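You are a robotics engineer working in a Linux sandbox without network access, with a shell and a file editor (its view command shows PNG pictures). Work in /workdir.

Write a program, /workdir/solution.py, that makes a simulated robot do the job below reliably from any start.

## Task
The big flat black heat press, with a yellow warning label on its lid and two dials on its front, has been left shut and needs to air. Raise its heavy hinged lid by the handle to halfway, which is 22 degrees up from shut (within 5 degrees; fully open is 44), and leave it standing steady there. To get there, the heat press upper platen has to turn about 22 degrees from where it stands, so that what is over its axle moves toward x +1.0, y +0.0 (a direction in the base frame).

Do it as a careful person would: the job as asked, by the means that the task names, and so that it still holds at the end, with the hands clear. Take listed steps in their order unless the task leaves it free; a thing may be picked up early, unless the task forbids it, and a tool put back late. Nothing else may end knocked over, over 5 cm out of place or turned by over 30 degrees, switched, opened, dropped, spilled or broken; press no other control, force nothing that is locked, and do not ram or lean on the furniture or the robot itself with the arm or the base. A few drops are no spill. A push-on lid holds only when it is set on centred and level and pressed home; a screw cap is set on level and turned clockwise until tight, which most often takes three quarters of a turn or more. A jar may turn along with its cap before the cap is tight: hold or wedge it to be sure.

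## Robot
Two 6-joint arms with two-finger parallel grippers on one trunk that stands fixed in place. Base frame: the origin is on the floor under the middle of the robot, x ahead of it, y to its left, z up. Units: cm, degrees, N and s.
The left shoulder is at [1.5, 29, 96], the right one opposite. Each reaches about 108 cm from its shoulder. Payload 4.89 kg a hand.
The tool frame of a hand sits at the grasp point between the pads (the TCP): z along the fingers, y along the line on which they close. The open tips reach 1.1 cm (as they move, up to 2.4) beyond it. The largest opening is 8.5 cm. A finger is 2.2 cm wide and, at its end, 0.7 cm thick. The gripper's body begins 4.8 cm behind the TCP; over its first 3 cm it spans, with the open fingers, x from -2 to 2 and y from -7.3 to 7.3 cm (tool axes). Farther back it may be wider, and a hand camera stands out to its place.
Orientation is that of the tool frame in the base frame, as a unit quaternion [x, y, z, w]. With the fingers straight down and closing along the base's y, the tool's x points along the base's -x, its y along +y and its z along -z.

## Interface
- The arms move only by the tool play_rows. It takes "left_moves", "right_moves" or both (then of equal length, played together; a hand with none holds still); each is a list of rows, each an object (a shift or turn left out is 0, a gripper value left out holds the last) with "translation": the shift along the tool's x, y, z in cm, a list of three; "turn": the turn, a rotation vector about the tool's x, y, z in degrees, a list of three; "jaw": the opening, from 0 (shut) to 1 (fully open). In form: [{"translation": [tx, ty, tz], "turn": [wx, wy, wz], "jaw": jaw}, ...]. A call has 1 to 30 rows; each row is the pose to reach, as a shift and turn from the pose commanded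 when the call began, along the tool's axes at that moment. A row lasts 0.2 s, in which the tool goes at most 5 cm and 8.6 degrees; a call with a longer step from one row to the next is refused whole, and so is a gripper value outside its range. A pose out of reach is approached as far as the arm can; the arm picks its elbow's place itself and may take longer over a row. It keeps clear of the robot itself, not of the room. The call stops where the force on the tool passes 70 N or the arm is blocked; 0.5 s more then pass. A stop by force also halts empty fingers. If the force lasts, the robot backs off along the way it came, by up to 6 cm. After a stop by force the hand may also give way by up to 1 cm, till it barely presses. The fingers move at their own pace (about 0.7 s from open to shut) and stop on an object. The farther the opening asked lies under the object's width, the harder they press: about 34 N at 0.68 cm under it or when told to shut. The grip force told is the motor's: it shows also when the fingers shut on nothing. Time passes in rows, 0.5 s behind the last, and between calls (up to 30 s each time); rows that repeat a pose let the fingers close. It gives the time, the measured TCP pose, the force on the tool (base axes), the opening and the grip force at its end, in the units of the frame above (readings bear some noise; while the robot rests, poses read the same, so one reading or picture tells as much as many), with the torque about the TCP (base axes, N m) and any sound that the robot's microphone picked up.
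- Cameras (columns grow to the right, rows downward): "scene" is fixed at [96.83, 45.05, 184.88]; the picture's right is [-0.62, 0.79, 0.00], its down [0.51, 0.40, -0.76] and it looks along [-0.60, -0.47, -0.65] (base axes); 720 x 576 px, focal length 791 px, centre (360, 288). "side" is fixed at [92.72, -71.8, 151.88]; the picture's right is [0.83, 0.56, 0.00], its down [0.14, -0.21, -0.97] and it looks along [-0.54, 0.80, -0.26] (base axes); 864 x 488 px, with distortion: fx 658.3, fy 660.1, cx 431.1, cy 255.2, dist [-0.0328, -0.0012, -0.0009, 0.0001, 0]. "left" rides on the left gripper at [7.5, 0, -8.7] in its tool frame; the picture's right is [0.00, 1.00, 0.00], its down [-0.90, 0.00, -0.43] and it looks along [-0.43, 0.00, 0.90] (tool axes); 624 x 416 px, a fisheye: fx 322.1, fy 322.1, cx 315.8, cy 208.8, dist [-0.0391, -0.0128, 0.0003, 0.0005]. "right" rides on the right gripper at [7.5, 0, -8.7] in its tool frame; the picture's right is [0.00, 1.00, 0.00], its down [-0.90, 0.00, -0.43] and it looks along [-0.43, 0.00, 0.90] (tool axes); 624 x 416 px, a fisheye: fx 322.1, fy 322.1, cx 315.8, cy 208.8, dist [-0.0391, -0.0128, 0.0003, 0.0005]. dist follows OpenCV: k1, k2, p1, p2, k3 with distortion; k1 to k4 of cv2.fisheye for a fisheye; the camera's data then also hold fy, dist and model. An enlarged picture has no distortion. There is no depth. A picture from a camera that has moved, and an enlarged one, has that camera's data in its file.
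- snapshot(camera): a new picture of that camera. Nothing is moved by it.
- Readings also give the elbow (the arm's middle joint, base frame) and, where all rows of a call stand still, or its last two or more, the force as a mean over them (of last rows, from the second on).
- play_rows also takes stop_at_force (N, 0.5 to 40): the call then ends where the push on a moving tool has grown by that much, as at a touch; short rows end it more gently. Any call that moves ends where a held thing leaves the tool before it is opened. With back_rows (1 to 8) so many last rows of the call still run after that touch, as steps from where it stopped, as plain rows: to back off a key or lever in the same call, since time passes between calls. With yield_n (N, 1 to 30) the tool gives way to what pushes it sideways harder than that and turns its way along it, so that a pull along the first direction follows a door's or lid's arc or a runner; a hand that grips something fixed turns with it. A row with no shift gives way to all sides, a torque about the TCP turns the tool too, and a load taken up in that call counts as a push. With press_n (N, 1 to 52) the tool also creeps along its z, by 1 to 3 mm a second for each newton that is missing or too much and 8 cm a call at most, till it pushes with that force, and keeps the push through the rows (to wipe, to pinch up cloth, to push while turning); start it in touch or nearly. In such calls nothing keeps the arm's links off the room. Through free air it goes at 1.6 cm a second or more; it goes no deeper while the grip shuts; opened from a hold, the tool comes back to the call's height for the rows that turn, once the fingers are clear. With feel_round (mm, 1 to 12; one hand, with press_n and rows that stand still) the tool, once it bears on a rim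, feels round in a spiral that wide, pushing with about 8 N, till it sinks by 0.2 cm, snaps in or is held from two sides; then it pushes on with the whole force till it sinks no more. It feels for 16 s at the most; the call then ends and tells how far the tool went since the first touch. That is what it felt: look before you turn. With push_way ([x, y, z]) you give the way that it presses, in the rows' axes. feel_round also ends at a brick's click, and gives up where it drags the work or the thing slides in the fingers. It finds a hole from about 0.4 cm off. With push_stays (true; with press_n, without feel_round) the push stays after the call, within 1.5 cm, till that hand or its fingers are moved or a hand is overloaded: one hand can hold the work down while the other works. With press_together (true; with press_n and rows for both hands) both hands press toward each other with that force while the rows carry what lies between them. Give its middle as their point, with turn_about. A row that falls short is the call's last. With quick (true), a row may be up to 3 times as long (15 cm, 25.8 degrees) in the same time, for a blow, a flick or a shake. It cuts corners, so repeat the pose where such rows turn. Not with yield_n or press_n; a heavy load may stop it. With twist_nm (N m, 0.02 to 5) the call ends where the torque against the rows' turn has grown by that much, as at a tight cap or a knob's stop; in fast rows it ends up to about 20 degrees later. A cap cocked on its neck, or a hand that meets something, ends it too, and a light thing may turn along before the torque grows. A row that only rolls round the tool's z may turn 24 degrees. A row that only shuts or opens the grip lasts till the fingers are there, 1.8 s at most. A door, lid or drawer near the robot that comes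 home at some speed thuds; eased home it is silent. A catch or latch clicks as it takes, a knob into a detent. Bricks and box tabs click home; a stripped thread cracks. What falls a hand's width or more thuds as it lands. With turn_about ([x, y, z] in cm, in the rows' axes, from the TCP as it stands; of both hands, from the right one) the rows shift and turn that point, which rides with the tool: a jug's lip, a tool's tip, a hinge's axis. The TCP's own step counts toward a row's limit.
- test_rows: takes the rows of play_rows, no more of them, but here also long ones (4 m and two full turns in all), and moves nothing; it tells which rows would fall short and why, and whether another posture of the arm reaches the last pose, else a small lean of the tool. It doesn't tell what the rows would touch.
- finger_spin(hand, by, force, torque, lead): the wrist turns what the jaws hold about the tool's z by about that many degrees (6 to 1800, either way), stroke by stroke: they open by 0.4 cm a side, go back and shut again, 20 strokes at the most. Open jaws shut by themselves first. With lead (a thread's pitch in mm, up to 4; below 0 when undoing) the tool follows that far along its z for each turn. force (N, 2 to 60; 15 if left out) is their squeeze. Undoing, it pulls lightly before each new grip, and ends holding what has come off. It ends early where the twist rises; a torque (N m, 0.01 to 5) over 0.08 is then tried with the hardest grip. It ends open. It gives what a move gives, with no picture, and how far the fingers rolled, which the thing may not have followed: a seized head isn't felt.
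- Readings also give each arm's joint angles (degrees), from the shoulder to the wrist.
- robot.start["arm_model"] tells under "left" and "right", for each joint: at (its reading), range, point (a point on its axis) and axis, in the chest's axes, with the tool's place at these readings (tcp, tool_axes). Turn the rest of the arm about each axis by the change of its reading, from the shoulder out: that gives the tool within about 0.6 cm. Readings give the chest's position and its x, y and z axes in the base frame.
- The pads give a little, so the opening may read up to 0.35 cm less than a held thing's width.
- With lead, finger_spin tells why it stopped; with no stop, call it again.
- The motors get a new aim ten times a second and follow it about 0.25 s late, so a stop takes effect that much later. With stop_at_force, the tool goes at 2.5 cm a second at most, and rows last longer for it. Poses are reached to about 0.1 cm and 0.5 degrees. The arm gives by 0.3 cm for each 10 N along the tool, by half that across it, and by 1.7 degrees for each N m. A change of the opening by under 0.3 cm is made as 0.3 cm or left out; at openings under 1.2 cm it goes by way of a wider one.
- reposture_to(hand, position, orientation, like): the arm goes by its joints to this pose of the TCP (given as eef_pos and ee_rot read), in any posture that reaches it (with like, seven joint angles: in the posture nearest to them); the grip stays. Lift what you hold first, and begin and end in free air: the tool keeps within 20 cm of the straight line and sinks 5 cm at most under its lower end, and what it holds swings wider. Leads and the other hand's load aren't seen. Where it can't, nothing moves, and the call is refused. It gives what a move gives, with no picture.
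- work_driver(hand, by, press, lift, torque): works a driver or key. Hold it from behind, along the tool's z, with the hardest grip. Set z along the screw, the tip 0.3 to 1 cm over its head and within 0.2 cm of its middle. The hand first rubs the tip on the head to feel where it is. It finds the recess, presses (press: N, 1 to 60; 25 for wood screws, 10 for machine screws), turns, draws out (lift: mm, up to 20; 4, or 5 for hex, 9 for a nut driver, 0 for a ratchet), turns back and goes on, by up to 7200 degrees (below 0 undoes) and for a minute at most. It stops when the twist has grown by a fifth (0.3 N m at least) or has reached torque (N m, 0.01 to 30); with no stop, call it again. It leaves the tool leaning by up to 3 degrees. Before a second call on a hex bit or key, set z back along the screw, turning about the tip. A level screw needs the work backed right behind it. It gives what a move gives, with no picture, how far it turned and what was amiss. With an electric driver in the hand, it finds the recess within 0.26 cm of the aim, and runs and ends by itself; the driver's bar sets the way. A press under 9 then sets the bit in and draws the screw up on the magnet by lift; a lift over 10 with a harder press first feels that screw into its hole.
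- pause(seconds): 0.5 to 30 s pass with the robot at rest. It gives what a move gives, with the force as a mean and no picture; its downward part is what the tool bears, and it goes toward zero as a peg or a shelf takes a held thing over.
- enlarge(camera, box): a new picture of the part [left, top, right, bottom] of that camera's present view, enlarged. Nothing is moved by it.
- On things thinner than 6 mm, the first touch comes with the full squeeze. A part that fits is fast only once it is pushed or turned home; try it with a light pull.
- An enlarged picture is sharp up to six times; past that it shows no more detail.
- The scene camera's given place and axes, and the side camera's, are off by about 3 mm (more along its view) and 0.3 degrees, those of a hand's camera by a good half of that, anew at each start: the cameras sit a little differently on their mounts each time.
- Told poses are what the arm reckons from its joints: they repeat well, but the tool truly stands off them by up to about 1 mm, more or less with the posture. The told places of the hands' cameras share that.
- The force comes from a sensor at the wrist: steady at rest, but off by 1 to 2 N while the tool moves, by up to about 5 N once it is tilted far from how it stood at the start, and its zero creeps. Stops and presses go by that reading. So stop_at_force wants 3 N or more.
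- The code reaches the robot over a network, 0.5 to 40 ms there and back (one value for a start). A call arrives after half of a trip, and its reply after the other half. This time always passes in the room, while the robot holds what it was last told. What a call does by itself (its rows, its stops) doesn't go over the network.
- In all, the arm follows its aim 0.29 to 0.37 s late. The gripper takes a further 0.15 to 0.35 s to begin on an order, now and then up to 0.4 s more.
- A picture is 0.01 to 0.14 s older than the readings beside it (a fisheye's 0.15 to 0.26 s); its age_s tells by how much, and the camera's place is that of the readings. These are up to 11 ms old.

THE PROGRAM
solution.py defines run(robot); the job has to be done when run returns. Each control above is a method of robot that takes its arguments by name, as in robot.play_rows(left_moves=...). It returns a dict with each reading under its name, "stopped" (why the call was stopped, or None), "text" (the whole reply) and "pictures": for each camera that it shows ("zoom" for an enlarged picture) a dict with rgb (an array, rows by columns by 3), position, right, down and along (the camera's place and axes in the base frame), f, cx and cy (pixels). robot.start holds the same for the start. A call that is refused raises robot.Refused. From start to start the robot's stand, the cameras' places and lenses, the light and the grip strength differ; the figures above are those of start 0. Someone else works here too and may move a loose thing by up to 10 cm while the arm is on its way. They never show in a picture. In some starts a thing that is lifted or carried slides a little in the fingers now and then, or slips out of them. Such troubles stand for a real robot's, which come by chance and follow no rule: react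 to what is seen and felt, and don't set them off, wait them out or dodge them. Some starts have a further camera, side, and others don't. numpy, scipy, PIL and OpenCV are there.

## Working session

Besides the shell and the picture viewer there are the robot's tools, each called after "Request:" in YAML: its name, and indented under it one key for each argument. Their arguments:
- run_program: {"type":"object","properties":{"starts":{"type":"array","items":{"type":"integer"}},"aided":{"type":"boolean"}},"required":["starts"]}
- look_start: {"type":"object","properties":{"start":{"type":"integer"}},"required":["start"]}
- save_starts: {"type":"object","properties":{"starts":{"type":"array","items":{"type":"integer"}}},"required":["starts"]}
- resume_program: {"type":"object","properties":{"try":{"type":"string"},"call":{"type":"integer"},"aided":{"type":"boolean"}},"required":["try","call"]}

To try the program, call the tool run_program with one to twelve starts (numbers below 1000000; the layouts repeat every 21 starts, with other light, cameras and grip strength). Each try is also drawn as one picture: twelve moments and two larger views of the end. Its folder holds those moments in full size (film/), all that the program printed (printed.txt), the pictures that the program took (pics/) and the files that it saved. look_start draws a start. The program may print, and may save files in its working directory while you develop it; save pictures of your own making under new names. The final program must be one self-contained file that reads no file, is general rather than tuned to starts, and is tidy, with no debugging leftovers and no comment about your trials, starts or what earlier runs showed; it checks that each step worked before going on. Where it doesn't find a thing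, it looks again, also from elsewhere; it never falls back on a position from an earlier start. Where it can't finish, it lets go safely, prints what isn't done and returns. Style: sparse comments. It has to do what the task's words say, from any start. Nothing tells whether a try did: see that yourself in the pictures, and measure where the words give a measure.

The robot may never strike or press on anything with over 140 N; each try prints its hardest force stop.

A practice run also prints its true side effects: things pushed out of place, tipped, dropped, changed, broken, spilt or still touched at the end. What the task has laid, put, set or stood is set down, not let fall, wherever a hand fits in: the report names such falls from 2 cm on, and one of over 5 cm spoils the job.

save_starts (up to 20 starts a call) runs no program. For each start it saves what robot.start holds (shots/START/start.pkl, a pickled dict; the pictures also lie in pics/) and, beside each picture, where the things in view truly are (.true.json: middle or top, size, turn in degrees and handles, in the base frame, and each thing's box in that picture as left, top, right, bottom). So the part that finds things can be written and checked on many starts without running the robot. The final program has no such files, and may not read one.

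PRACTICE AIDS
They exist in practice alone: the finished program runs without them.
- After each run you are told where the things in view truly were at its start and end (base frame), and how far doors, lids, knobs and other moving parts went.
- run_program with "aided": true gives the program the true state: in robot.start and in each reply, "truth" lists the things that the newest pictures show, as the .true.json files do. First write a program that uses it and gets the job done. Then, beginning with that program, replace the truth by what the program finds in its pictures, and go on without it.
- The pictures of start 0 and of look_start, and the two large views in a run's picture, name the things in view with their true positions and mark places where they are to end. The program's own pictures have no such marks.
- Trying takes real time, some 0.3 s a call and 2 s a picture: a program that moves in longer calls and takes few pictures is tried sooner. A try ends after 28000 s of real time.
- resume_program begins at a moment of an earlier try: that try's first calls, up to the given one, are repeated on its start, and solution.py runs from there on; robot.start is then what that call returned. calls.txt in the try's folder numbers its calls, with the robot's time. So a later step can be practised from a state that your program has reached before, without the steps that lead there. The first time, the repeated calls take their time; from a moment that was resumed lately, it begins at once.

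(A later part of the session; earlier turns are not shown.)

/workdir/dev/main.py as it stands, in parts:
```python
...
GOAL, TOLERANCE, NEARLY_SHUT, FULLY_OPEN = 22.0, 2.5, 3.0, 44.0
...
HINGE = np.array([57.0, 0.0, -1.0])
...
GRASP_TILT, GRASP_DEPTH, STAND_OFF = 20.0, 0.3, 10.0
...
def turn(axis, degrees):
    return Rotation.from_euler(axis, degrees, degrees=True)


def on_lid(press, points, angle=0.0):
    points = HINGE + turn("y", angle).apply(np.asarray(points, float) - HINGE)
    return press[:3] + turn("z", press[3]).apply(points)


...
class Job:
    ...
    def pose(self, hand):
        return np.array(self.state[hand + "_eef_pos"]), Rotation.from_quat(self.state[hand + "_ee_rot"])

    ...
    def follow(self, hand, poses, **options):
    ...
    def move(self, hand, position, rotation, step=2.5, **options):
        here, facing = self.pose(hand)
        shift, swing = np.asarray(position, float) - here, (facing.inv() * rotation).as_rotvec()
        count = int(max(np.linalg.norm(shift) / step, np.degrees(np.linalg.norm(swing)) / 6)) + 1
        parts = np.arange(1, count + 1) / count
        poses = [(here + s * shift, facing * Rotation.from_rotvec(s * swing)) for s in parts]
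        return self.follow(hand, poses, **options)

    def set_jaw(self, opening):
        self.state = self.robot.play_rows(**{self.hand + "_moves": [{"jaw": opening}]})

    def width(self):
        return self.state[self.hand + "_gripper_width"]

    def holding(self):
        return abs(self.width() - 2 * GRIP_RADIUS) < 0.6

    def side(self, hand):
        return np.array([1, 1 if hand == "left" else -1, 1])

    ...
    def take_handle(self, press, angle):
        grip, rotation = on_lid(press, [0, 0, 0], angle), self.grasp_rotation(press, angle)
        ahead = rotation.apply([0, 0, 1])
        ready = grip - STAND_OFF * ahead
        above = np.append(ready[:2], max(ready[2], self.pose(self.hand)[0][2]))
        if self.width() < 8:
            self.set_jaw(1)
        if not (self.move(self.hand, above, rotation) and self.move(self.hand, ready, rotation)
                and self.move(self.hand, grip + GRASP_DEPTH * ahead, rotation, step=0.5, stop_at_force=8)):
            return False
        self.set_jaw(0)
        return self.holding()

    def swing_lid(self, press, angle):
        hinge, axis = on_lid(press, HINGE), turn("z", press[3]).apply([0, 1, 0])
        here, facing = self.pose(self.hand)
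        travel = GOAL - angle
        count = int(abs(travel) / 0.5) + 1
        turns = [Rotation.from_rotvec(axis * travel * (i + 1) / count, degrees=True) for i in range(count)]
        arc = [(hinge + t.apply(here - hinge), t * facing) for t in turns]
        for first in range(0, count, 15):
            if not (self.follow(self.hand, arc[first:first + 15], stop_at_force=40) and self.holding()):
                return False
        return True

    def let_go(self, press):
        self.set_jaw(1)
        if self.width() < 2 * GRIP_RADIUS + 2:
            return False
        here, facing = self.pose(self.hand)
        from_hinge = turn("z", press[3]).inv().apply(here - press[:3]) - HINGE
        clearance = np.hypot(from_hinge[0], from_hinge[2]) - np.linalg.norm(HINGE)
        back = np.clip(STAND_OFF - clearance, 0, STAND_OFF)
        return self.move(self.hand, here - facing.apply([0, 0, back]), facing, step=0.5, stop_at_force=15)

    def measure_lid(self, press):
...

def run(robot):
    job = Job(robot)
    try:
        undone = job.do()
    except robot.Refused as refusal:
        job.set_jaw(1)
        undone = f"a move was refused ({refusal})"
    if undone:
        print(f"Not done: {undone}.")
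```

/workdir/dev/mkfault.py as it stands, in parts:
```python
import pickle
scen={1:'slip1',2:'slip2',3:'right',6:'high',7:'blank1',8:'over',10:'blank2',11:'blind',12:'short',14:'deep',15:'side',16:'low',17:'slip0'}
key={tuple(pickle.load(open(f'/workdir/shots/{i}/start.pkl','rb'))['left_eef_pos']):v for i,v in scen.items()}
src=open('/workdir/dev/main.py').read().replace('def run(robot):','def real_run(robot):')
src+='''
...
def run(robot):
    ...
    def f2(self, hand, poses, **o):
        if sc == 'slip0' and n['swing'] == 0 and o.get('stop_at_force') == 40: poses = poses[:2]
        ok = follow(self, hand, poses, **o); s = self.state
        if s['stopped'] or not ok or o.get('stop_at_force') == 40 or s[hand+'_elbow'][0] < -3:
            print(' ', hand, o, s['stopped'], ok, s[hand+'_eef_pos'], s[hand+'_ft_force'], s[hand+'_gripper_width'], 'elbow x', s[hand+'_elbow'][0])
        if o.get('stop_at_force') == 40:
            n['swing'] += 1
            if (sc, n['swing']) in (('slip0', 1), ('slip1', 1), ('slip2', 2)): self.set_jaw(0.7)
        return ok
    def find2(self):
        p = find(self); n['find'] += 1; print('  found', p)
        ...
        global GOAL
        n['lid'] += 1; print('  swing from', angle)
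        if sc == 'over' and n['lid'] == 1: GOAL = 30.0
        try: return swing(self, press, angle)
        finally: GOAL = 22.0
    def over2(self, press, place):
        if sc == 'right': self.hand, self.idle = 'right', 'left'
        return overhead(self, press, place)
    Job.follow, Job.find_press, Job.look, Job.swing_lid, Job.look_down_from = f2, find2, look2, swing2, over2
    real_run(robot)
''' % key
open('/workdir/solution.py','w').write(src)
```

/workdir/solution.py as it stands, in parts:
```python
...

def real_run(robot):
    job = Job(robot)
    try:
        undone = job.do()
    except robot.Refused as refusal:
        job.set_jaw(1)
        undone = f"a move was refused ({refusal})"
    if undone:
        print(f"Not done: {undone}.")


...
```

Request:
run_program:
  starts: [12,14,15,16,17]
  aided: true

```text
start 12: the program ran to its end; ended at 79 s after 38 calls; force stops 0; side effects: none; picture: runs/007_start12/film.png
truly, at the start (base frame, cm): heat press upper platen middle [90.7, 1.5, 98.8], turned to -0.0 degrees (shut 0.0, open 44.0)
truly, at the end (base frame, cm): heat press upper platen middle [91.3, 1.5, 108.2], turned to 21.9 degrees (shut 0.0, open 44.0); heat press time dial middle [68.0, 1.2, 87.8], turned to 0.0 degrees (shut 0.0, open 140.0); heat press heat dial middle [68.0, 11.0, 87.8], turned to 0.0 degrees (shut 0.0, open 180.0)
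truly, parts that move: heat press upper platen turns from 0 (shut) to 44 (open) degrees: -0 at the start, -0 to 21.9 on the way, 21.9 at the end; heat press time dial turns from 0 (shut) to 140 (open) degrees: 0 at the start, 0 to 0 on the way, 0 at the end; heat press heat dial turns from 0 (shut) to 180 (open) degrees: 0 at the start, 0 to 0 on the way, 0 at the end; heat press power switch slides from 0 (shut) to 14 (open) mm: -0 at the start, -0 to -0 on the way, -0 at the end; cap press power switch slides from 0 (shut) to 14 (open) mm: -0 at the start, -0 to -0 on the way, -0 at the end
SCENARIO short
  found [ 58.19857892   1.2642634  103.17732473   0.15111192]
The handle was not caught.
  found [ 5.81657571e+01  1.42109502e+00  1.03097617e+02 -6.90550537e-02]
  swing from 0.0
  left {'stop_at_force': 40} None True [59.06, 1.35, 110.32] [-1.5, -2.5, -14.1] 3.17 elbow x 15.71
  left {'stop_at_force': 40} None True [60.5, 1.36, 117.34] [-1.8, -1.0, -11.2] 3.17 elbow x 12.7
  left {'stop_at_force': 40} None True [62.91, 1.38, 124.25] [-1.2, 0.2, -10.4] 3.17 elbow x 12.62
The lid stands steady at 22.0 degrees.

start 14: the program ran to its end; ended at 77 s after 37 calls; force stops 0; side effects: none; picture: runs/007_start14/film.png
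truly, at the start (base frame, cm): heat press upper platen middle [85.7, 1.5, 98.8], turned to -0.0 degrees (shut 0.0, open 44.0)
truly, at the end (base frame, cm): heat press upper platen middle [86.3, 1.5, 108.3], turned to 22.1 degrees (shut 0.0, open 44.0); heat press time dial middle [63.0, 1.2, 87.8], turned to 0.0 degrees (shut 0.0, open 140.0); heat press heat dial middle [63.0, 11.0, 87.8], turned to 0.0 degrees (shut 0.0, open 180.0)
truly, parts that move: heat press upper platen turns from 0 (shut) to 44 (open) degrees: -0 at the start, -0 to 22.1 on the way, 22.1 at the end; heat press time dial turns from 0 (shut) to 140 (open) degrees: 0 at the start, 0 to 0 on the way, 0 at the end; heat press heat dial turns from 0 (shut) to 180 (open) degrees: 0 at the start, 0 to 0 on the way, 0 at the end; heat press power switch slides from 0 (shut) to 14 (open) mm: -0 at the start, -0 to -0 on the way, -0 at the end; cap press power switch slides from 0 (shut) to 14 (open) mm: -0 at the start, -0 to -0 on the way, -0 at the end
SCENARIO deep
  found [ 53.37160513   1.36013538 102.96187193  -0.15294665]
  left {'stop_at_force': 8} stopped in row 20 (left hand): the force on the tool changed by as much as was asked; the commanded pose now lies on the row's line, as far along as the tool got False [57.04, 1.35, 103.42] [0.0, -2.2, -0.2] 8.52 elbow x 20.61
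The handle was not caught.
  found [ 53.41785772   1.44178199 103.07526773  -0.34627051]
  swing from 0.0
  left {'stop_at_force': 40} None True [54.27, 1.42, 110.33] [1.8, -2.8, -9.3] 3.16 elbow x 13.1
  left {'stop_at_force': 40} None True [55.72, 1.43, 117.2] [2.1, 0.6, -7.5] 3.13 elbow x 9.9
  left {'stop_at_force': 40} None True [58.13, 1.42, 124.09] [2.3, 0.3, -8.8] 3.16 elbow x 9.61
The lid stands steady at 21.8 degrees.

start 15: the program ran to its end; ended at 80 s after 38 calls; force stops 0; side effects: none; picture: runs/007_start15/film.png
truly, at the start (base frame, cm): heat press upper platen middle [85.7, 6.5, 98.8], turned to -0.0 degrees (shut 0.0, open 44.0)
truly, at the end (base frame, cm): heat press upper platen middle [86.4, 6.5, 108.5], turned to 22.5 degrees (shut 0.0, open 44.0); heat press time dial middle [63.0, 6.2, 87.8], turned to 0.0 degrees (shut 0.0, open 140.0); heat press heat dial middle [63.0, 16.0, 87.8], turned to 0.0 degrees (shut 0.0, open 180.0); heat press power switch middle [63.0, 23.5, 87.1], slid to -0.0 (shut 0.0, open 1.4)
truly, parts that move: heat press upper platen turns from 0 (shut) to 44 (open) degrees: -0 at the start, -0 to 22.5 on the way, 22.5 at the end; heat press time dial turns from 0 (shut) to 140 (open) degrees: 0 at the start, 0 to 0 on the way, 0 at the end; heat press heat dial turns from 0 (shut) to 180 (open) degrees: 0 at the start, 0 to 0 on the way, 0 at the end; heat press power switch slides from 0 (shut) to 14 (open) mm: -0 at the start, -0 to -0 on the way, -0 at the end; cap press power switch slides from 0 (shut) to 14 (open) mm: -0 at the start, -0 to -0 on the way, -0 at the end
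SCENARIO side
  found [ 53.46487196   6.51382005 102.66127847   0.14122662]
  left {} None True [43.96, 16.37, 117.62] [0.1, -1.4, 1.0] 8.51 elbow x -3.4
The handle was not caught.
  found [ 53.43775842   6.50573279 102.42864533   0.21022078]
  swing from 0.0
  left {'stop_at_force': 40} None True [54.32, 6.58, 109.7] [-3.8, -0.9, -9.4] 3.11 elbow x 11.51
  left {'stop_at_force': 40} None True [55.9, 6.58, 117.46] [-5.2, -0.9, -5.1] 3.15 elbow x 7.32
  left {'stop_at_force': 40} None True [58.31, 6.61, 124.29] [-9.9, -3.9, -3.1] 3.15 elbow x 6.8
The lid stands steady at 23.2 degrees.

start 16: the program ran to its end; ended at 31 s after 15 calls; force stops 0; side effects: none; picture: runs/007_start16/film.png
truly, at the start (base frame, cm): heat press upper platen middle [85.7, 1.5, 98.8], turned to -0.0 degrees (shut 0.0, open 44.0)
truly, at the end (base frame, cm): heat press upper platen middle [85.7, 1.5, 98.8], turned to -0.0 degrees (shut 0.0, open 44.0); heat press time dial middle [63.0, 1.2, 87.8], turned to 0.0 degrees (shut 0.0, open 140.0); heat press heat dial middle [63.0, 11.0, 87.8], turned to 0.0 degrees (shut 0.0, open 180.0); heat press power switch middle [62.9, 18.5, 87.1], slid to -0.0 (shut 0.0, open 1.4)
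truly, parts that move: heat press upper platen turns from 0 (shut) to 44 (open) degrees: -0 at the start, -0 to 5.5 on the way, -0 at the end; heat press time dial turns from 0 (shut) to 140 (open) degrees: 0 at the start, 0 to 0 on the way, 0 at the end; heat press heat dial turns from 0 (shut) to 180 (open) degrees: 0 at the start, 0 to 0 on the way, 0 at the end; heat press power switch slides from 0 (shut) to 14 (open) mm: -0 at the start, -0 to -0 on the way, -0 at the end; cap press power switch slides from 0 (shut) to 14 (open) mm: -0 at the start, -0 to -0 on the way, -0 at the end
SCENARIO low
  found [5.33456615e+01 1.49396174e+00 1.02944471e+02 8.23826095e-02]
  swing from 0.0
  left {'stop_at_force': 40} None False [54.07, 1.5, 108.37] [-13.7, 1.5, -10.9] 3.15 elbow x 14.1
The lid did not follow all the way.
  left {'stop_at_force': 15} stopped in row 5 (left hand): the force on the tool changed by as much as was asked; the commanded pose now lies on the row's line, as far along as the tool got False [53.31, 1.42, 109.28] [0.3, -0.3, 1.0] 8.51 elbow x 13.4
Not done: the hand could not draw clear of the handle; the lid's angle is unchecked.

start 17: the program ran to its end; ended at 87 s after 47 calls; force stops 0; side effects: none; picture: runs/007_start17/film.png
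truly, at the start (base frame, cm): heat press upper platen middle [85.7, 1.5, 98.8], turned to -0.0 degrees (shut 0.0, open 44.0)
truly, at the end (base frame, cm): heat press upper platen middle [86.3, 1.5, 108.3], turned to 21.9 degrees (shut 0.0, open 44.0); heat press time dial middle [63.0, 1.2, 87.8], turned to 0.0 degrees (shut 0.0, open 140.0); heat press heat dial middle [63.0, 11.0, 87.8], turned to 0.0 degrees (shut 0.0, open 180.0)
truly, parts that move: heat press upper platen turns from 0 (shut) to 44 (open) degrees: -0 at the start, -0 to 21.9 on the way, 21.9 at the end; heat press time dial turns from 0 (shut) to 140 (open) degrees: 0 at the start, 0 to 0 on the way, 0 at the end; heat press heat dial turns from 0 (shut) to 180 (open) degrees: 0 at the start, 0 to 0 on the way, 0 at the end; heat press power switch slides from 0 (shut) to 14 (open) mm: -0 at the start, -0 to -0 on the way, -0 at the end; cap press power switch slides from 0 (shut) to 14 (open) mm: -0 at the start, -0 to -0 on the way, -0 at the end
SCENARIO slip0
  found [ 53.23246228   1.35159332 103.18835076  -0.23481323]
  swing from 0.0
  left {'stop_at_force': 40} None True [53.46, 1.43, 103.87] [-1.2, 4.1, -17.0] 3.16 elbow x 18.3
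The lid did not follow all the way.
  found [ 53.26615532   1.39680028 103.03933039  -0.2822748 ]
  swing from 0.0
  left {'stop_at_force': 40} None True [54.22, 1.37, 110.3] [0.7, 3.2, -12.1] 3.16 elbow x 13.19
  left {'stop_at_force': 40} None True [55.65, 1.35, 117.14] [-1.2, 4.5, -8.1] 3.16 elbow x 9.89
  left {'stop_at_force': 40} None True [58.08, 1.35, 124.18] [0.8, 2.8, -6.5] 3.16 elbow x 9.59
The lid stands steady at 22.0 degrees.
```

```bash
cd /workdir/dev; python3 - <<'EOF'
s=open('main.py').read()
def rep(a,b):
    global s
    assert s.count(a)==1,a
    s=s.replace(a,b)
rep('''    def set_jaw(self, opening):
        self.state = self.robot.play_rows(**{self.hand + "_moves": [{"jaw": opening}]})''','''    def set_jaw(self, opening, **options):
        self.state = self.robot.play_rows(**{self.hand + "_moves": [{"jaw": opening}] * 3}, **options)''')
rep("        self.set_jaw(0)\n","        self.set_jaw(0, yield_n=8)\n")
a=s.index("    def swing_lid"); b=s.index("    def let_go")
s=s[:a]+'''    def swing_lid(self, press, angle):
        hinge, axis = on_lid(press, HINGE), turn("z", press[3]).apply([0, 1, 0])
        here, facing = self.pose(self.hand)
        steps = np.linspace(0, GOAL - angle, int(abs(GOAL - angle) / 0.5) + 2)
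        turns = [Rotation.from_rotvec(axis * step, degrees=True) for step in steps]
        arc = [(hinge + t.apply(here - hinge), t * facing) for t in turns]
        for first in range(1, len(arc), 15):
            self.follow(self.hand, arc[first:first + 15], stop_at_force=40)
            if not self.holding():
                return False
            if self.state["stopped"]:
                # Just above shut the lid would drop, so it goes back to where it stood by itself.
                reached = np.argmin([np.linalg.norm(p - self.pose(self.hand)[0]) for p, _ in arc])
                self.follow(self.hand, arc[reached::-1])
                return False
        return True

'''+s[b:]
rep('''        back = np.clip(STAND_OFF - clearance, 0, STAND_OFF)
        return self.move(self.hand, here - facing.apply([0, 0, back]), facing, step=0.5, stop_at_force=15)
''','''        clear = here - facing.apply([0, 0, np.clip(STAND_OFF - clearance, 0, STAND_OFF)])
        return any(self.move(self.hand, clear, facing, step=0.5, stop_at_force=15) for _ in range(3))
''')
open('main.py','w').write(s)
t=open('mkfault.py').read()
t=t.replace("17:'slip0'}","17:'slip0',18:'none',19:'up',20:'stuck',0:'slip5'}")
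t=t.replace("        return p\n","        if n['find'] == 1 and sc == 'up': p = p + [0, 0, 1.5, 0]\n        return p\n")
t=t.replace("        ok = follow(","        if sc in ('stuck', 'slip5') and n['swing'] == 0 and o.get('stop_at_force') == 40: poses = poses[:10]\n        ok = follow(")
t=t.replace("        return ok\n","            if (sc, n['swing']) == ('stuck', 1): self.state['stopped'] = 'injected'\n        return ok\n").replace("(('slip0', 1),","(('slip5', 1), ('slip0', 1),")
t=t.replace("    Job.follow, Job.find_press, Job.look, Job.swing_lid, Job.look_down_from = f2","""    jaw = Job.set_jaw
    def jaw2(self, opening, **o):
        p0, r0 = self.pose(self.hand); jaw(self, opening, **o); p1, r1 = self.pose(self.hand)
        print('  jaw', opening, (p1-p0).round(2), (r1*r0.inv()).as_rotvec(degrees=True).round(1), self.state[self.hand+'_ft_force'], self.width(), self.state[self.hand+'_finger_force'], self.state['stopped'], [l for l in self.state['text'].splitlines() if 'sound' in l or 'thud' in l])
    Job.set_jaw = jaw2
    Job.follow, Job.find_press, Job.look, Job.swing_lid, Job.look_down_from = f2""")
open('mkfault.py','w').write(t)
EOF
python3 mkfault.py
```

```text
(no output)
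```

Request:
run_program:
  starts: [16,18,19,20,0]
  aided: true

```text
start 16: the program ran to its end; ended at 50 s after 25 calls; force stops 0; side effects: none; picture: runs/008_start16/film.png
truly, at the start (base frame, cm): heat press upper platen middle [85.7, 1.5, 98.8], turned to -0.0 degrees (shut 0.0, open 44.0)
truly, at the end (base frame, cm): heat press upper platen middle [86.3, 1.5, 108.5], turned to 22.4 degrees (shut 0.0, open 44.0); heat press time dial middle [63.0, 1.2, 87.8], turned to 0.0 degrees (shut 0.0, open 140.0); heat press heat dial middle [63.0, 11.0, 87.8], turned to 0.0 degrees (shut 0.0, open 180.0); heat press power switch middle [62.9, 18.5, 87.1], slid to -0.0 (shut 0.0, open 1.4)
truly, parts that move: heat press upper platen turns from 0 (shut) to 44 (open) degrees: -0 at the start, -0 to 22.4 on the way, 22.4 at the end; heat press time dial turns from 0 (shut) to 140 (open) degrees: 0 at the start, 0 to 0 on the way, 0 at the end; heat press heat dial turns from 0 (shut) to 180 (open) degrees: 0 at the start, 0 to 0 on the way, 0 at the end; heat press power switch slides from 0 (shut) to 14 (open) mm: -0 at the start, -0 to -0 on the way, -0 at the end; cap press power switch slides from 0 (shut) to 14 (open) mm: -0 at the start, -0 to -0 on the way, -0 at the end
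SCENARIO low
  found [ 53.3209048    1.49151346 102.77136505   0.19256604]
  jaw 0 [ 0.05 -0.01  1.86] [-0.5 -0.7  0. ] [-3.0, -0.7, 6.3] 3.15 29.3 None []
  swing from 0.0
  left {'stop_at_force': 40} None True [54.2, 1.39, 109.57] [-14.8, 3.5, -8.5] 3.11 elbow x 13.5
  left {'stop_at_force': 40} None True [55.95, 1.4, 117.64] [-18.8, 4.3, -2.0] 3.11 elbow x 10.01
  left {'stop_at_force': 40} None True [58.47, 1.39, 124.46] [-26.1, 2.0, 4.5] 3.11 elbow x 9.91
  jaw 1 [ 0.01  0.01 -0.01] [0.1 0.1 0. ] [0.3, -0.5, -0.1] 8.47 0.1 None []
  left {'stop_at_force': 15} None False [52.1, 1.45, 130.53] [0.5, -0.1, -0.2] 8.47 elbow x 6.12
The lid stands steady at 24.4 degrees.

start 18: the program ran to its end; ended at 47 s after 24 calls; force stops 0; side effects: none; picture: runs/008_start18/film.png
truly, at the start (base frame, cm): heat press upper platen middle [85.7, 1.5, 98.8], turned to -0.0 degrees (shut 0.0, open 44.0)
truly, at the end (base frame, cm): heat press upper platen middle [86.3, 1.5, 108.2], turned to 21.8 degrees (shut 0.0, open 44.0); heat press time dial middle [63.0, 1.2, 87.8], turned to 0.0 degrees (shut 0.0, open 140.0); heat press heat dial middle [63.0, 11.0, 87.8], turned to 0.0 degrees (shut 0.0, open 180.0)
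truly, parts that move: heat press upper platen turns from 0 (shut) to 44 (open) degrees: -0 at the start, -0 to 21.8 on the way, 21.8 at the end; heat press time dial turns from 0 (shut) to 140 (open) degrees: 0 at the start, 0 to 0 on the way, 0 at the end; heat press heat dial turns from 0 (shut) to 180 (open) degrees: 0 at the start, 0 to 0 on the way, 0 at the end; heat press power switch slides from 0 (shut) to 14 (open) mm: -0 at the start, -0 to -0 on the way, -0 at the end
SCENARIO none
  found [ 5.29670267e+01  1.49155988e+00  1.03083876e+02 -4.65098966e-02]
  jaw 0 [0.01 0.01 0.03] [ 0.2 -0.1 -0.1] [1.8, -4.4, 0.2] 3.15 21.6 None []
  swing from 0.0
  left {'stop_at_force': 40} None True [53.88, 1.4, 110.3] [1.3, -5.3, -11.6] 3.15 elbow x 13.1
  left {'stop_at_force': 40} None True [55.34, 1.4, 117.25] [0.9, -3.1, -9.1] 3.15 elbow x 9.72
  left {'stop_at_force': 40} None True [57.77, 1.42, 124.21] [0.2, -1.5, -7.9] 3.15 elbow x 9.4
  jaw 1 [0.   0.01 0.01] [-0.1 -0.1  0. ] [0.9, -3.6, -2.3] 8.51 0.0 None []
The lid stands steady at 22.0 degrees.

start 19: the program ran to its end; ended at 48 s after 24 calls; force stops 0; side effects: none; picture: runs/008_start19/film.png
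truly, at the start (base frame, cm): heat press upper platen middle [85.7, 1.5, 98.8], turned to -0.0 degrees (shut 0.0, open 44.0)
truly, at the end (base frame, cm): heat press upper platen middle [86.3, 1.5, 108.5], turned to 22.4 degrees (shut 0.0, open 44.0); heat press time dial middle [63.0, 1.2, 87.8], turned to 0.0 degrees (shut 0.0, open 140.0); heat press heat dial middle [63.0, 11.0, 87.8], turned to 0.0 degrees (shut 0.0, open 180.0)
truly, parts that move: heat press upper platen turns from 0 (shut) to 44 (open) degrees: -0 at the start, -0 to 22.4 on the way, 22.4 at the end; heat press time dial turns from 0 (shut) to 140 (open) degrees: 0 at the start, 0 to 0 on the way, 0 at the end; heat press heat dial turns from 0 (shut) to 180 (open) degrees: 0 at the start, 0 to 0 on the way, 0 at the end; heat press power switch slides from 0 (shut) to 14 (open) mm: -0 at the start, -0 to -0 on the way, -0 at the end
SCENARIO up
  found [ 53.43665795   1.18012223 102.97294443  -0.17781452]
  jaw 0 [-0.52 -0.08 -0.65] [ 0.2  0.3 -0.1] [-7.3, -0.8, -0.9] 3.16 24.1 None []
  swing from 0.0
  left {'stop_at_force': 40} None True [53.92, 1.14, 111.26] [3.0, -6.1, -9.4] 3.16 elbow x 12.69
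  left {'stop_at_force': 40} None True [55.47, 1.14, 118.16] [13.6, -5.4, -9.0] 3.16 elbow x 9.5
  left {'stop_at_force': 40} None True [57.6, 1.15, 124.92] [17.4, -4.4, -13.5] 3.16 elbow x 9.3
  jaw 1 [0.06 0.01 0.1 ] [-0.1  0.1  0. ] [0.3, -0.9, 0.5] 8.49 0.1 None []
The lid stands steady at 20.6 degrees.

start 20: the program ran to its end; ended at 94 s after 47 calls; force stops 0; side effects: none; picture: runs/008_start20/film.png
truly, at the start (base frame, cm): heat press upper platen middle [85.7, 1.5, 98.8], turned to -0.0 degrees (shut 0.0, open 44.0)
truly, at the end (base frame, cm): heat press upper platen middle [86.3, 1.5, 108.3], turned to 22.1 degrees (shut 0.0, open 44.0); heat press time dial middle [63.0, 1.2, 87.8], turned to 0.0 degrees (shut 0.0, open 140.0); heat press heat dial middle [63.0, 11.0, 87.8], turned to 0.0 degrees (shut 0.0, open 180.0)
truly, parts that move: heat press upper platen turns from 0 (shut) to 44 (open) degrees: -0 at the start, -0 to 22.1 on the way, 22.1 at the end; heat press time dial turns from 0 (shut) to 140 (open) degrees: 0 at the start, 0 to 0 on the way, 0 at the end; heat press heat dial turns from 0 (shut) to 180 (open) degrees: 0 at the start, 0 to 0 on the way, 0 at the end; heat press power switch slides from 0 (shut) to 14 (open) mm: -0 at the start, -0 to -0 on the way, -0 at the end; cap press power switch slides from 0 (shut) to 14 (open) mm: -0 at the start, -0 to -0 on the way, -0 at the end
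SCENARIO stuck
  found [ 53.55840953   1.26880062 102.98389023  -0.18630475]
  jaw 0 [0.   0.01 0.05] [ 0.2 -0.1 -0. ] [-2.5, 5.3, 1.9] 3.12 30.4 None []
  swing from 0.0
  left {'stop_at_force': 40} None True [54.13, 1.32, 107.35] [-8.0, 7.7, -13.6] 3.12 elbow x 15.51
The lid did not follow all the way.
  jaw 1 [ 0.03  0.01 -0.05] [-0.2 -0.3  0.1] [-2.9, 6.0, -0.4] 8.53 0.0 None []
  found [ 53.56443519   1.26591387 102.98783005  -0.32366649]
  jaw 0 [0.05 0.02 0.15] [-0.1 -0.1  0. ] [-1.1, 4.5, 3.6] 3.12 29.7 None []
  swing from 0.0
  left {'stop_at_force': 40} None True [54.45, 1.3, 110.25] [-1.6, 3.7, -9.4] 3.12 elbow x 13.4
  left {'stop_at_force': 40} None True [55.93, 1.3, 117.29] [-4.5, 6.4, -6.2] 3.12 elbow x 10.21
  left {'stop_at_force': 40} None True [58.33, 1.32, 124.19] [-5.5, 7.1, -6.6] 3.12 elbow x 9.9
  jaw 1 [0.05 0.02 0.09] [-0.1 -0.1  0.1] [-2.2, 3.6, -0.4] 8.53 0.1 None []
The lid stands steady at 21.8 degrees.

start 0: the program ran to its end; ended at 93 s after 49 calls; force stops 0; side effects: none; picture: runs/008_start0/film.png
truly, at the start (base frame, cm): heat press upper platen middle [90.7, 1.5, 98.8], turned to -0.0 degrees (shut 0.0, open 44.0)
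truly, at the end (base frame, cm): heat press upper platen middle [91.3, 1.5, 108.3], turned to 22.0 degrees (shut 0.0, open 44.0); heat press time dial middle [68.0, 1.2, 87.8], turned to 0.0 degrees (shut 0.0, open 140.0); heat press heat dial middle [68.0, 11.0, 87.8], turned to 0.0 degrees (shut 0.0, open 180.0)
truly, parts that move: heat press upper platen turns from 0 (shut) to 44 (open) degrees: -0 at the start, -0 to 22 on the way, 22 at the end; heat press time dial turns from 0 (shut) to 140 (open) degrees: 0 at the start, 0 to 0 on the way, 0 at the end; heat press heat dial turns from 0 (shut) to 180 (open) degrees: 0 at the start, 0 to 0 on the way, 0 at the end; heat press power switch slides from 0 (shut) to 14 (open) mm: -0 at the start, -0 to -0 on the way, -0 at the end; cap press power switch slides from 0 (shut) to 14 (open) mm: -0 at the start, -0 to -0 on the way, -0 at the end
SCENARIO slip5
  found [ 58.37650664   1.41348897 102.89156863   0.61708762]
  jaw 0 [0.01 0.   0.03] [ 0.1 -0.1  0. ] [4.9, 1.9, -1.3] 3.13 34.0 None []
  swing from 0.0
  left {'stop_at_force': 40} None True [59.03, 1.43, 107.69] [3.4, 6.1, -14.3] 3.13 elbow x 17.68
  jaw 0.7 [ 0.03  0.01 -0.19] [-0.2 -0.2 -0.2] [2.4, 2.1, -7.7] 6.08 2.9 None []
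The lid did not follow all the way.
  jaw 1 [ 0.05  0.01 -0.27] [0. 0. 0.] [1.5, 2.6, -12.5] 8.53 0.2 None []
  left {'stop_at_force': 15} stopped in row 3 (left hand): the force on the tool changed by as much as was asked; the commanded pose now lies on the row's line, as far along as the tool got False [58.41, 1.37, 107.68] [-8.1, 3.1, -7.8] 8.56 elbow x 17.39
  left {'stop_at_force': 15} stopped in row 3 (left hand): the force on the tool changed by as much as was asked; the commanded pose now lies on the row's line, as far along as the tool got False [58.02, 1.44, 108.13] [-1.3, 4.2, 0.1] 8.56 elbow x 17.0
  found [ 58.39001494   1.41004656 102.87177172   0.65255002]
  jaw 0 [ 0.05 -0.01  0.22] [-0.1 -0.1 -0. ] [4.9, 1.7, 3.4] 3.13 33.5 None []
  swing from 0.0
  left {'stop_at_force': 40} None True [59.32, 1.43, 109.98] [1.0, 1.2, -11.5] 3.13 elbow x 16.01
  left {'stop_at_force': 40} None True [60.78, 1.46, 117.17] [0.2, 1.2, -6.2] 3.16 elbow x 12.91
  left {'stop_at_force': 40} None True [63.19, 1.5, 124.06] [-0.6, -0.1, -6.7] 3.16 elbow x 12.89
  jaw 1 [ 0.11  0.12 -0.02] [-0.3 -0.1  0.1] [2.1, 1.6, -0.8] 8.53 0.0 None []
The lid stands steady at 22.0 degrees.
```

```bash
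cd /workdir/dev; cat ../runs/008_start16/calls.txt | tr '\n' ';'; echo; cat ../runs/008_start18/calls.txt | tr '\n' ';'; python3 - <<'EOF'
src=open('/workdir/dev/main.py').read().replace('def run(robot):','def real_run(robot):')
src+='''

def run(robot):
    follow = Job.follow
    def f2(self, hand, poses, **o):
        t0 = self.state['time']; ok = follow(self, hand, poses, **o); s = self.state
        extra = [l for l in s['text'].splitlines() if not l.startswith(('left_', 'right_', 'chest', 'time', 'left joints', 'right joints'))]
        print(hand, len(poses), o, round(s['time']-t0, 1), 'off', (self.pose(hand)[0]-poses[-1][0]).round(2), s[hand+'_ft_force'], extra)
        return ok
    Job.follow = f2
    real_run(robot)
'''
open('/workdir/solution.py','w').write(src)
EOF
```

```text
1 2.1 s play_rows;2 4.1 s play_rows;3 4.1 s snapshot;4 4.2 s snapshot;5 8.4 s play_rows;6 8.4 s snapshot;7 9.9 s play_rows;8 9.9 s snapshot;9 15.0 s play_rows;10 16.8 s play_rows;11 21.6 s play_rows;12 23.8 s play_rows;13 27.5 s play_rows;14 31.3 s play_rows;15 34.9 s play_rows;16 38.0 s play_rows;17 42.6 s play_rows;18 43.8 s play_rows;19 45.2 s play_rows;20 45.2 s snapshot;21 45.3 s snapshot;22 49.0 s pause;23 49.8 s play_rows;24 49.8 s snapshot;25 49.9 s snapshot;
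1 2.2 s play_rows;2 4.2 s play_rows;3 4.2 s snapshot;4 4.2 s snapshot;5 7.9 s play_rows;6 7.9 s snapshot;7 9.4 s play_rows;8 9.4 s snapshot;9 14.6 s play_rows;10 16.2 s play_rows;11 21.0 s play_rows;12 23.0 s play_rows;13 26.6 s play_rows;14 30.2 s play_rows;15 33.9 s play_rows;16 36.1 s play_rows;17 40.9 s play_rows;18 42.3 s play_rows;19 42.3 s snapshot;20 42.3 s snapshot;21 46.0 s pause;22 46.8 s play_rows;23 46.8 s snapshot;24 46.9 s snapshot;
```

Request:
run_program:
  starts: [16,7]
  aided: true

```text
start 16: the program ran to its end; ended at 47 s after 24 calls; force stops 0; side effects: none; picture: runs/009_start16/film.png
truly, at the start (base frame, cm): heat press upper platen middle [85.7, 1.5, 98.8], turned to -0.0 degrees (shut 0.0, open 44.0)
truly, at the end (base frame, cm): heat press upper platen middle [86.3, 1.5, 108.3], turned to 22.0 degrees (shut 0.0, open 44.0); heat press time dial middle [63.0, 1.2, 87.8], turned to 0.0 degrees (shut 0.0, open 140.0); heat press heat dial middle [63.0, 11.0, 87.8], turned to 0.0 degrees (shut 0.0, open 180.0)
truly, parts that move: heat press upper platen turns from 0 (shut) to 44 (open) degrees: -0 at the start, -0 to 22 on the way, 22 at the end; heat press time dial turns from 0 (shut) to 140 (open) degrees: 0 at the start, 0 to 0 on the way, 0 at the end; heat press heat dial turns from 0 (shut) to 180 (open) degrees: 0 at the start, 0 to 0 on the way, 0 at the end; heat press power switch slides from 0 (shut) to 14 (open) mm: -0 at the start, -0 to -0 on the way, -0 at the end; cap press power switch slides from 0 (shut) to 14 (open) mm: -0 at the start, -0 to -0 on the way, -0 at the end
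left 7 {} 2.1 off [-0.05  0.03 -0.03] [0.0, -0.2, -0.1] []
right 7 {} 2.0 off [ 0.01 -0.05 -0.01] [-0.2, 0.3, -0.2] []
left 12 {} 4.1 off [ 0.01  0.01 -0.04] [0.2, -0.2, -0.2] []
left 4 {} 1.5 off [ 0.05  0.01 -0.02] [0.6, 0.3, -0.3] []
left 19 {} 5.0 off [-0.03  0.02  0.07] [0.2, -0.3, 0.7] []
left 5 {} 1.6 off [-0.02  0.06 -0.07] [0.1, -0.7, 0.3] []
left 21 {'stop_at_force': 8} 4.8 off [ 0.05 -0.04  0.08] [-0.1, -0.1, 0.4] []
left 15 {'stop_at_force': 40} 3.7 off [-0.06 -0.   -0.16] [0.8, -1.0, -8.8] []
left 15 {'stop_at_force': 40} 3.6 off [-0.07  0.01 -0.02] [-2.3, 0.8, -6.1] []
left 15 {'stop_at_force': 40} 3.6 off [-0.07  0.    0.08] [-4.8, -1.1, -5.0] []
left 20 {'stop_at_force': 15} 4.6 off [ 0.09 -0.05 -0.07] [0.7, 0.2, -0.2] []
left 4 {} 1.4 off [-0.06  0.05 -0.03] [0.2, -0.2, 0.4] []
left 1 {} 0.8 off [ 0.03 -0.01 -0.01] [-0.3, -0.1, 0.1] []
The lid stands steady at 22.4 degrees.

start 7: the program ran to its end; ended at 47 s after 24 calls; force stops 0; side effects: none; picture: runs/009_start7/film.png
truly, at the start (base frame, cm): heat press upper platen middle [85.7, 6.5, 98.8], turned to -0.0 degrees (shut 0.0, open 44.0)
truly, at the end (base frame, cm): heat press upper platen middle [86.3, 6.5, 108.4], turned to 22.2 degrees (shut 0.0, open 44.0); heat press time dial middle [63.0, 6.2, 87.8], turned to 0.0 degrees (shut 0.0, open 140.0); heat press heat dial middle [63.0, 16.0, 87.8], turned to 0.0 degrees (shut 0.0, open 180.0); heat press power switch middle [62.9, 23.5, 87.1], slid to -0.0 (shut 0.0, open 1.4)
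truly, parts that move: heat press upper platen turns from 0 (shut) to 44 (open) degrees: -0 at the start, -0 to 22.2 on the way, 22.2 at the end; heat press time dial turns from 0 (shut) to 140 (open) degrees: 0 at the start, 0 to 0 on the way, 0 at the end; heat press heat dial turns from 0 (shut) to 180 (open) degrees: 0 at the start, 0 to 0 on the way, 0 at the end; heat press power switch slides from 0 (shut) to 14 (open) mm: -0 at the start, -0 to -0 on the way, -0 at the end; cap press power switch slides from 0 (shut) to 14 (open) mm: -0 at the start, -0 to -0 on the way, -0 at the end
left 7 {} 2.1 off [-0.04  0.04 -0.02] [0.2, -0.5, 0.5] []
right 7 {} 2.0 off [-0.05 -0.05  0.03] [-0.8, 0.0, 0.9] []
left 11 {} 3.7 off [ 0.04 -0.08 -0.01] [-0.1, -0.5, 0.1] []
left 4 {} 1.5 off [ 0.02  0.04 -0.01] [0.0, -0.1, -0.6] []
left 19 {} 5.1 off [-0.02  0.05  0.1 ] [1.8, -1.1, 2.0] []
left 5 {} 1.6 off [-0.03  0.02 -0.03] [1.9, -2.2, 1.9] []
left 21 {'stop_at_force': 8} 4.9 off [ 0.1  -0.05 -0.01] [1.1, -1.6, 2.5] []
left 15 {'stop_at_force': 40} 3.6 off [-0.08  0.   -0.24] [0.0, -1.5, -8.0] []
left 15 {'stop_at_force': 40} 3.7 off [-0.1  0.   0.1] [-1.8, 0.6, -5.7] []
left 15 {'stop_at_force': 40} 3.7 off [-0.13 -0.01  0.09] [-6.0, 1.3, -3.0] []
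left 20 {'stop_at_force': 15} 4.6 off [ 0.21 -0.02 -0.36] [1.5, -1.3, 0.8] []
left 4 {} 1.6 off [-0.07 -0.06 -0.01] [1.4, -1.4, 2.3] []
left 1 {} 0.8 off [-0.05 -0.07  0.01] [1.1, -1.4, 2.2] []
The lid stands steady at 22.4 degrees.
```

```bash
cd /workdir/dev; python3 - <<'EOF'
s=open('main.py').read()
def rep(a,b):
    global s
    assert s.count(a)==1,a
    s=s.replace(a,b)
rep('''        if not (self.move(self.hand, above, rotation) and self.move(self.hand, ready, rotation)
                and self.move(self.hand, grip + GRASP_DEPTH * ahead, rotation, step=0.5, stop_at_force=8)):
            return False
        self.set_jaw(0, yield_n=8)
        return self.holding()
''','''        return (self.move(self.hand, above, rotation) and self.move(self.hand, ready, rotation)
                and self.move(self.hand, grip + GRASP_DEPTH * ahead, rotation, step=0.5, stop_at_force=8)
                and self.close_on_grip())
''')
rep('''    def side(self, hand):''','''    def close_on_grip(self):
        self.set_jaw(0, yield_n=8)
        return self.holding()

    def side(self, hand):''')
a=s.index("        for first in range(1, len(arc), 15):"); b=s.index("    def let_go")
s=s[:a]+'''
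        def reached():
            return np.argmin([np.linalg.norm(p - self.pose(self.hand)[0]) for p, _ in arc])

        for _ in range(8):
            if reached() >= len(arc) - 2:
                return True
            self.follow(self.hand, arc[reached() + 1:][:16], stop_at_force=40)
            if not self.holding():
                if not self.close_on_grip():
                    return False
            elif self.state["stopped"]:
                break
        # Just above shut the lid would drop, so it goes back to where it stood by itself.
        self.follow(self.hand, arc[reached()::-1])
        return False

'''+s[b:]
open('main.py','w').write(s)
t=open('mkfault.py').read()
# slip2: the handle is really gone (hand drawn back), so the re-close finds nothing
t=t.replace("        return ok\n","            if (sc, n['swing']) == ('slip2', 2):\n                p, r = self.pose(hand); follow(self, hand, [(p - r.apply([0, 0, k]), r) for k in range(1, 7)])\n        return ok\n")
open('mkfault.py','w').write(t)
EOF
python3 mkfault.py
```

```text
(no output)
```

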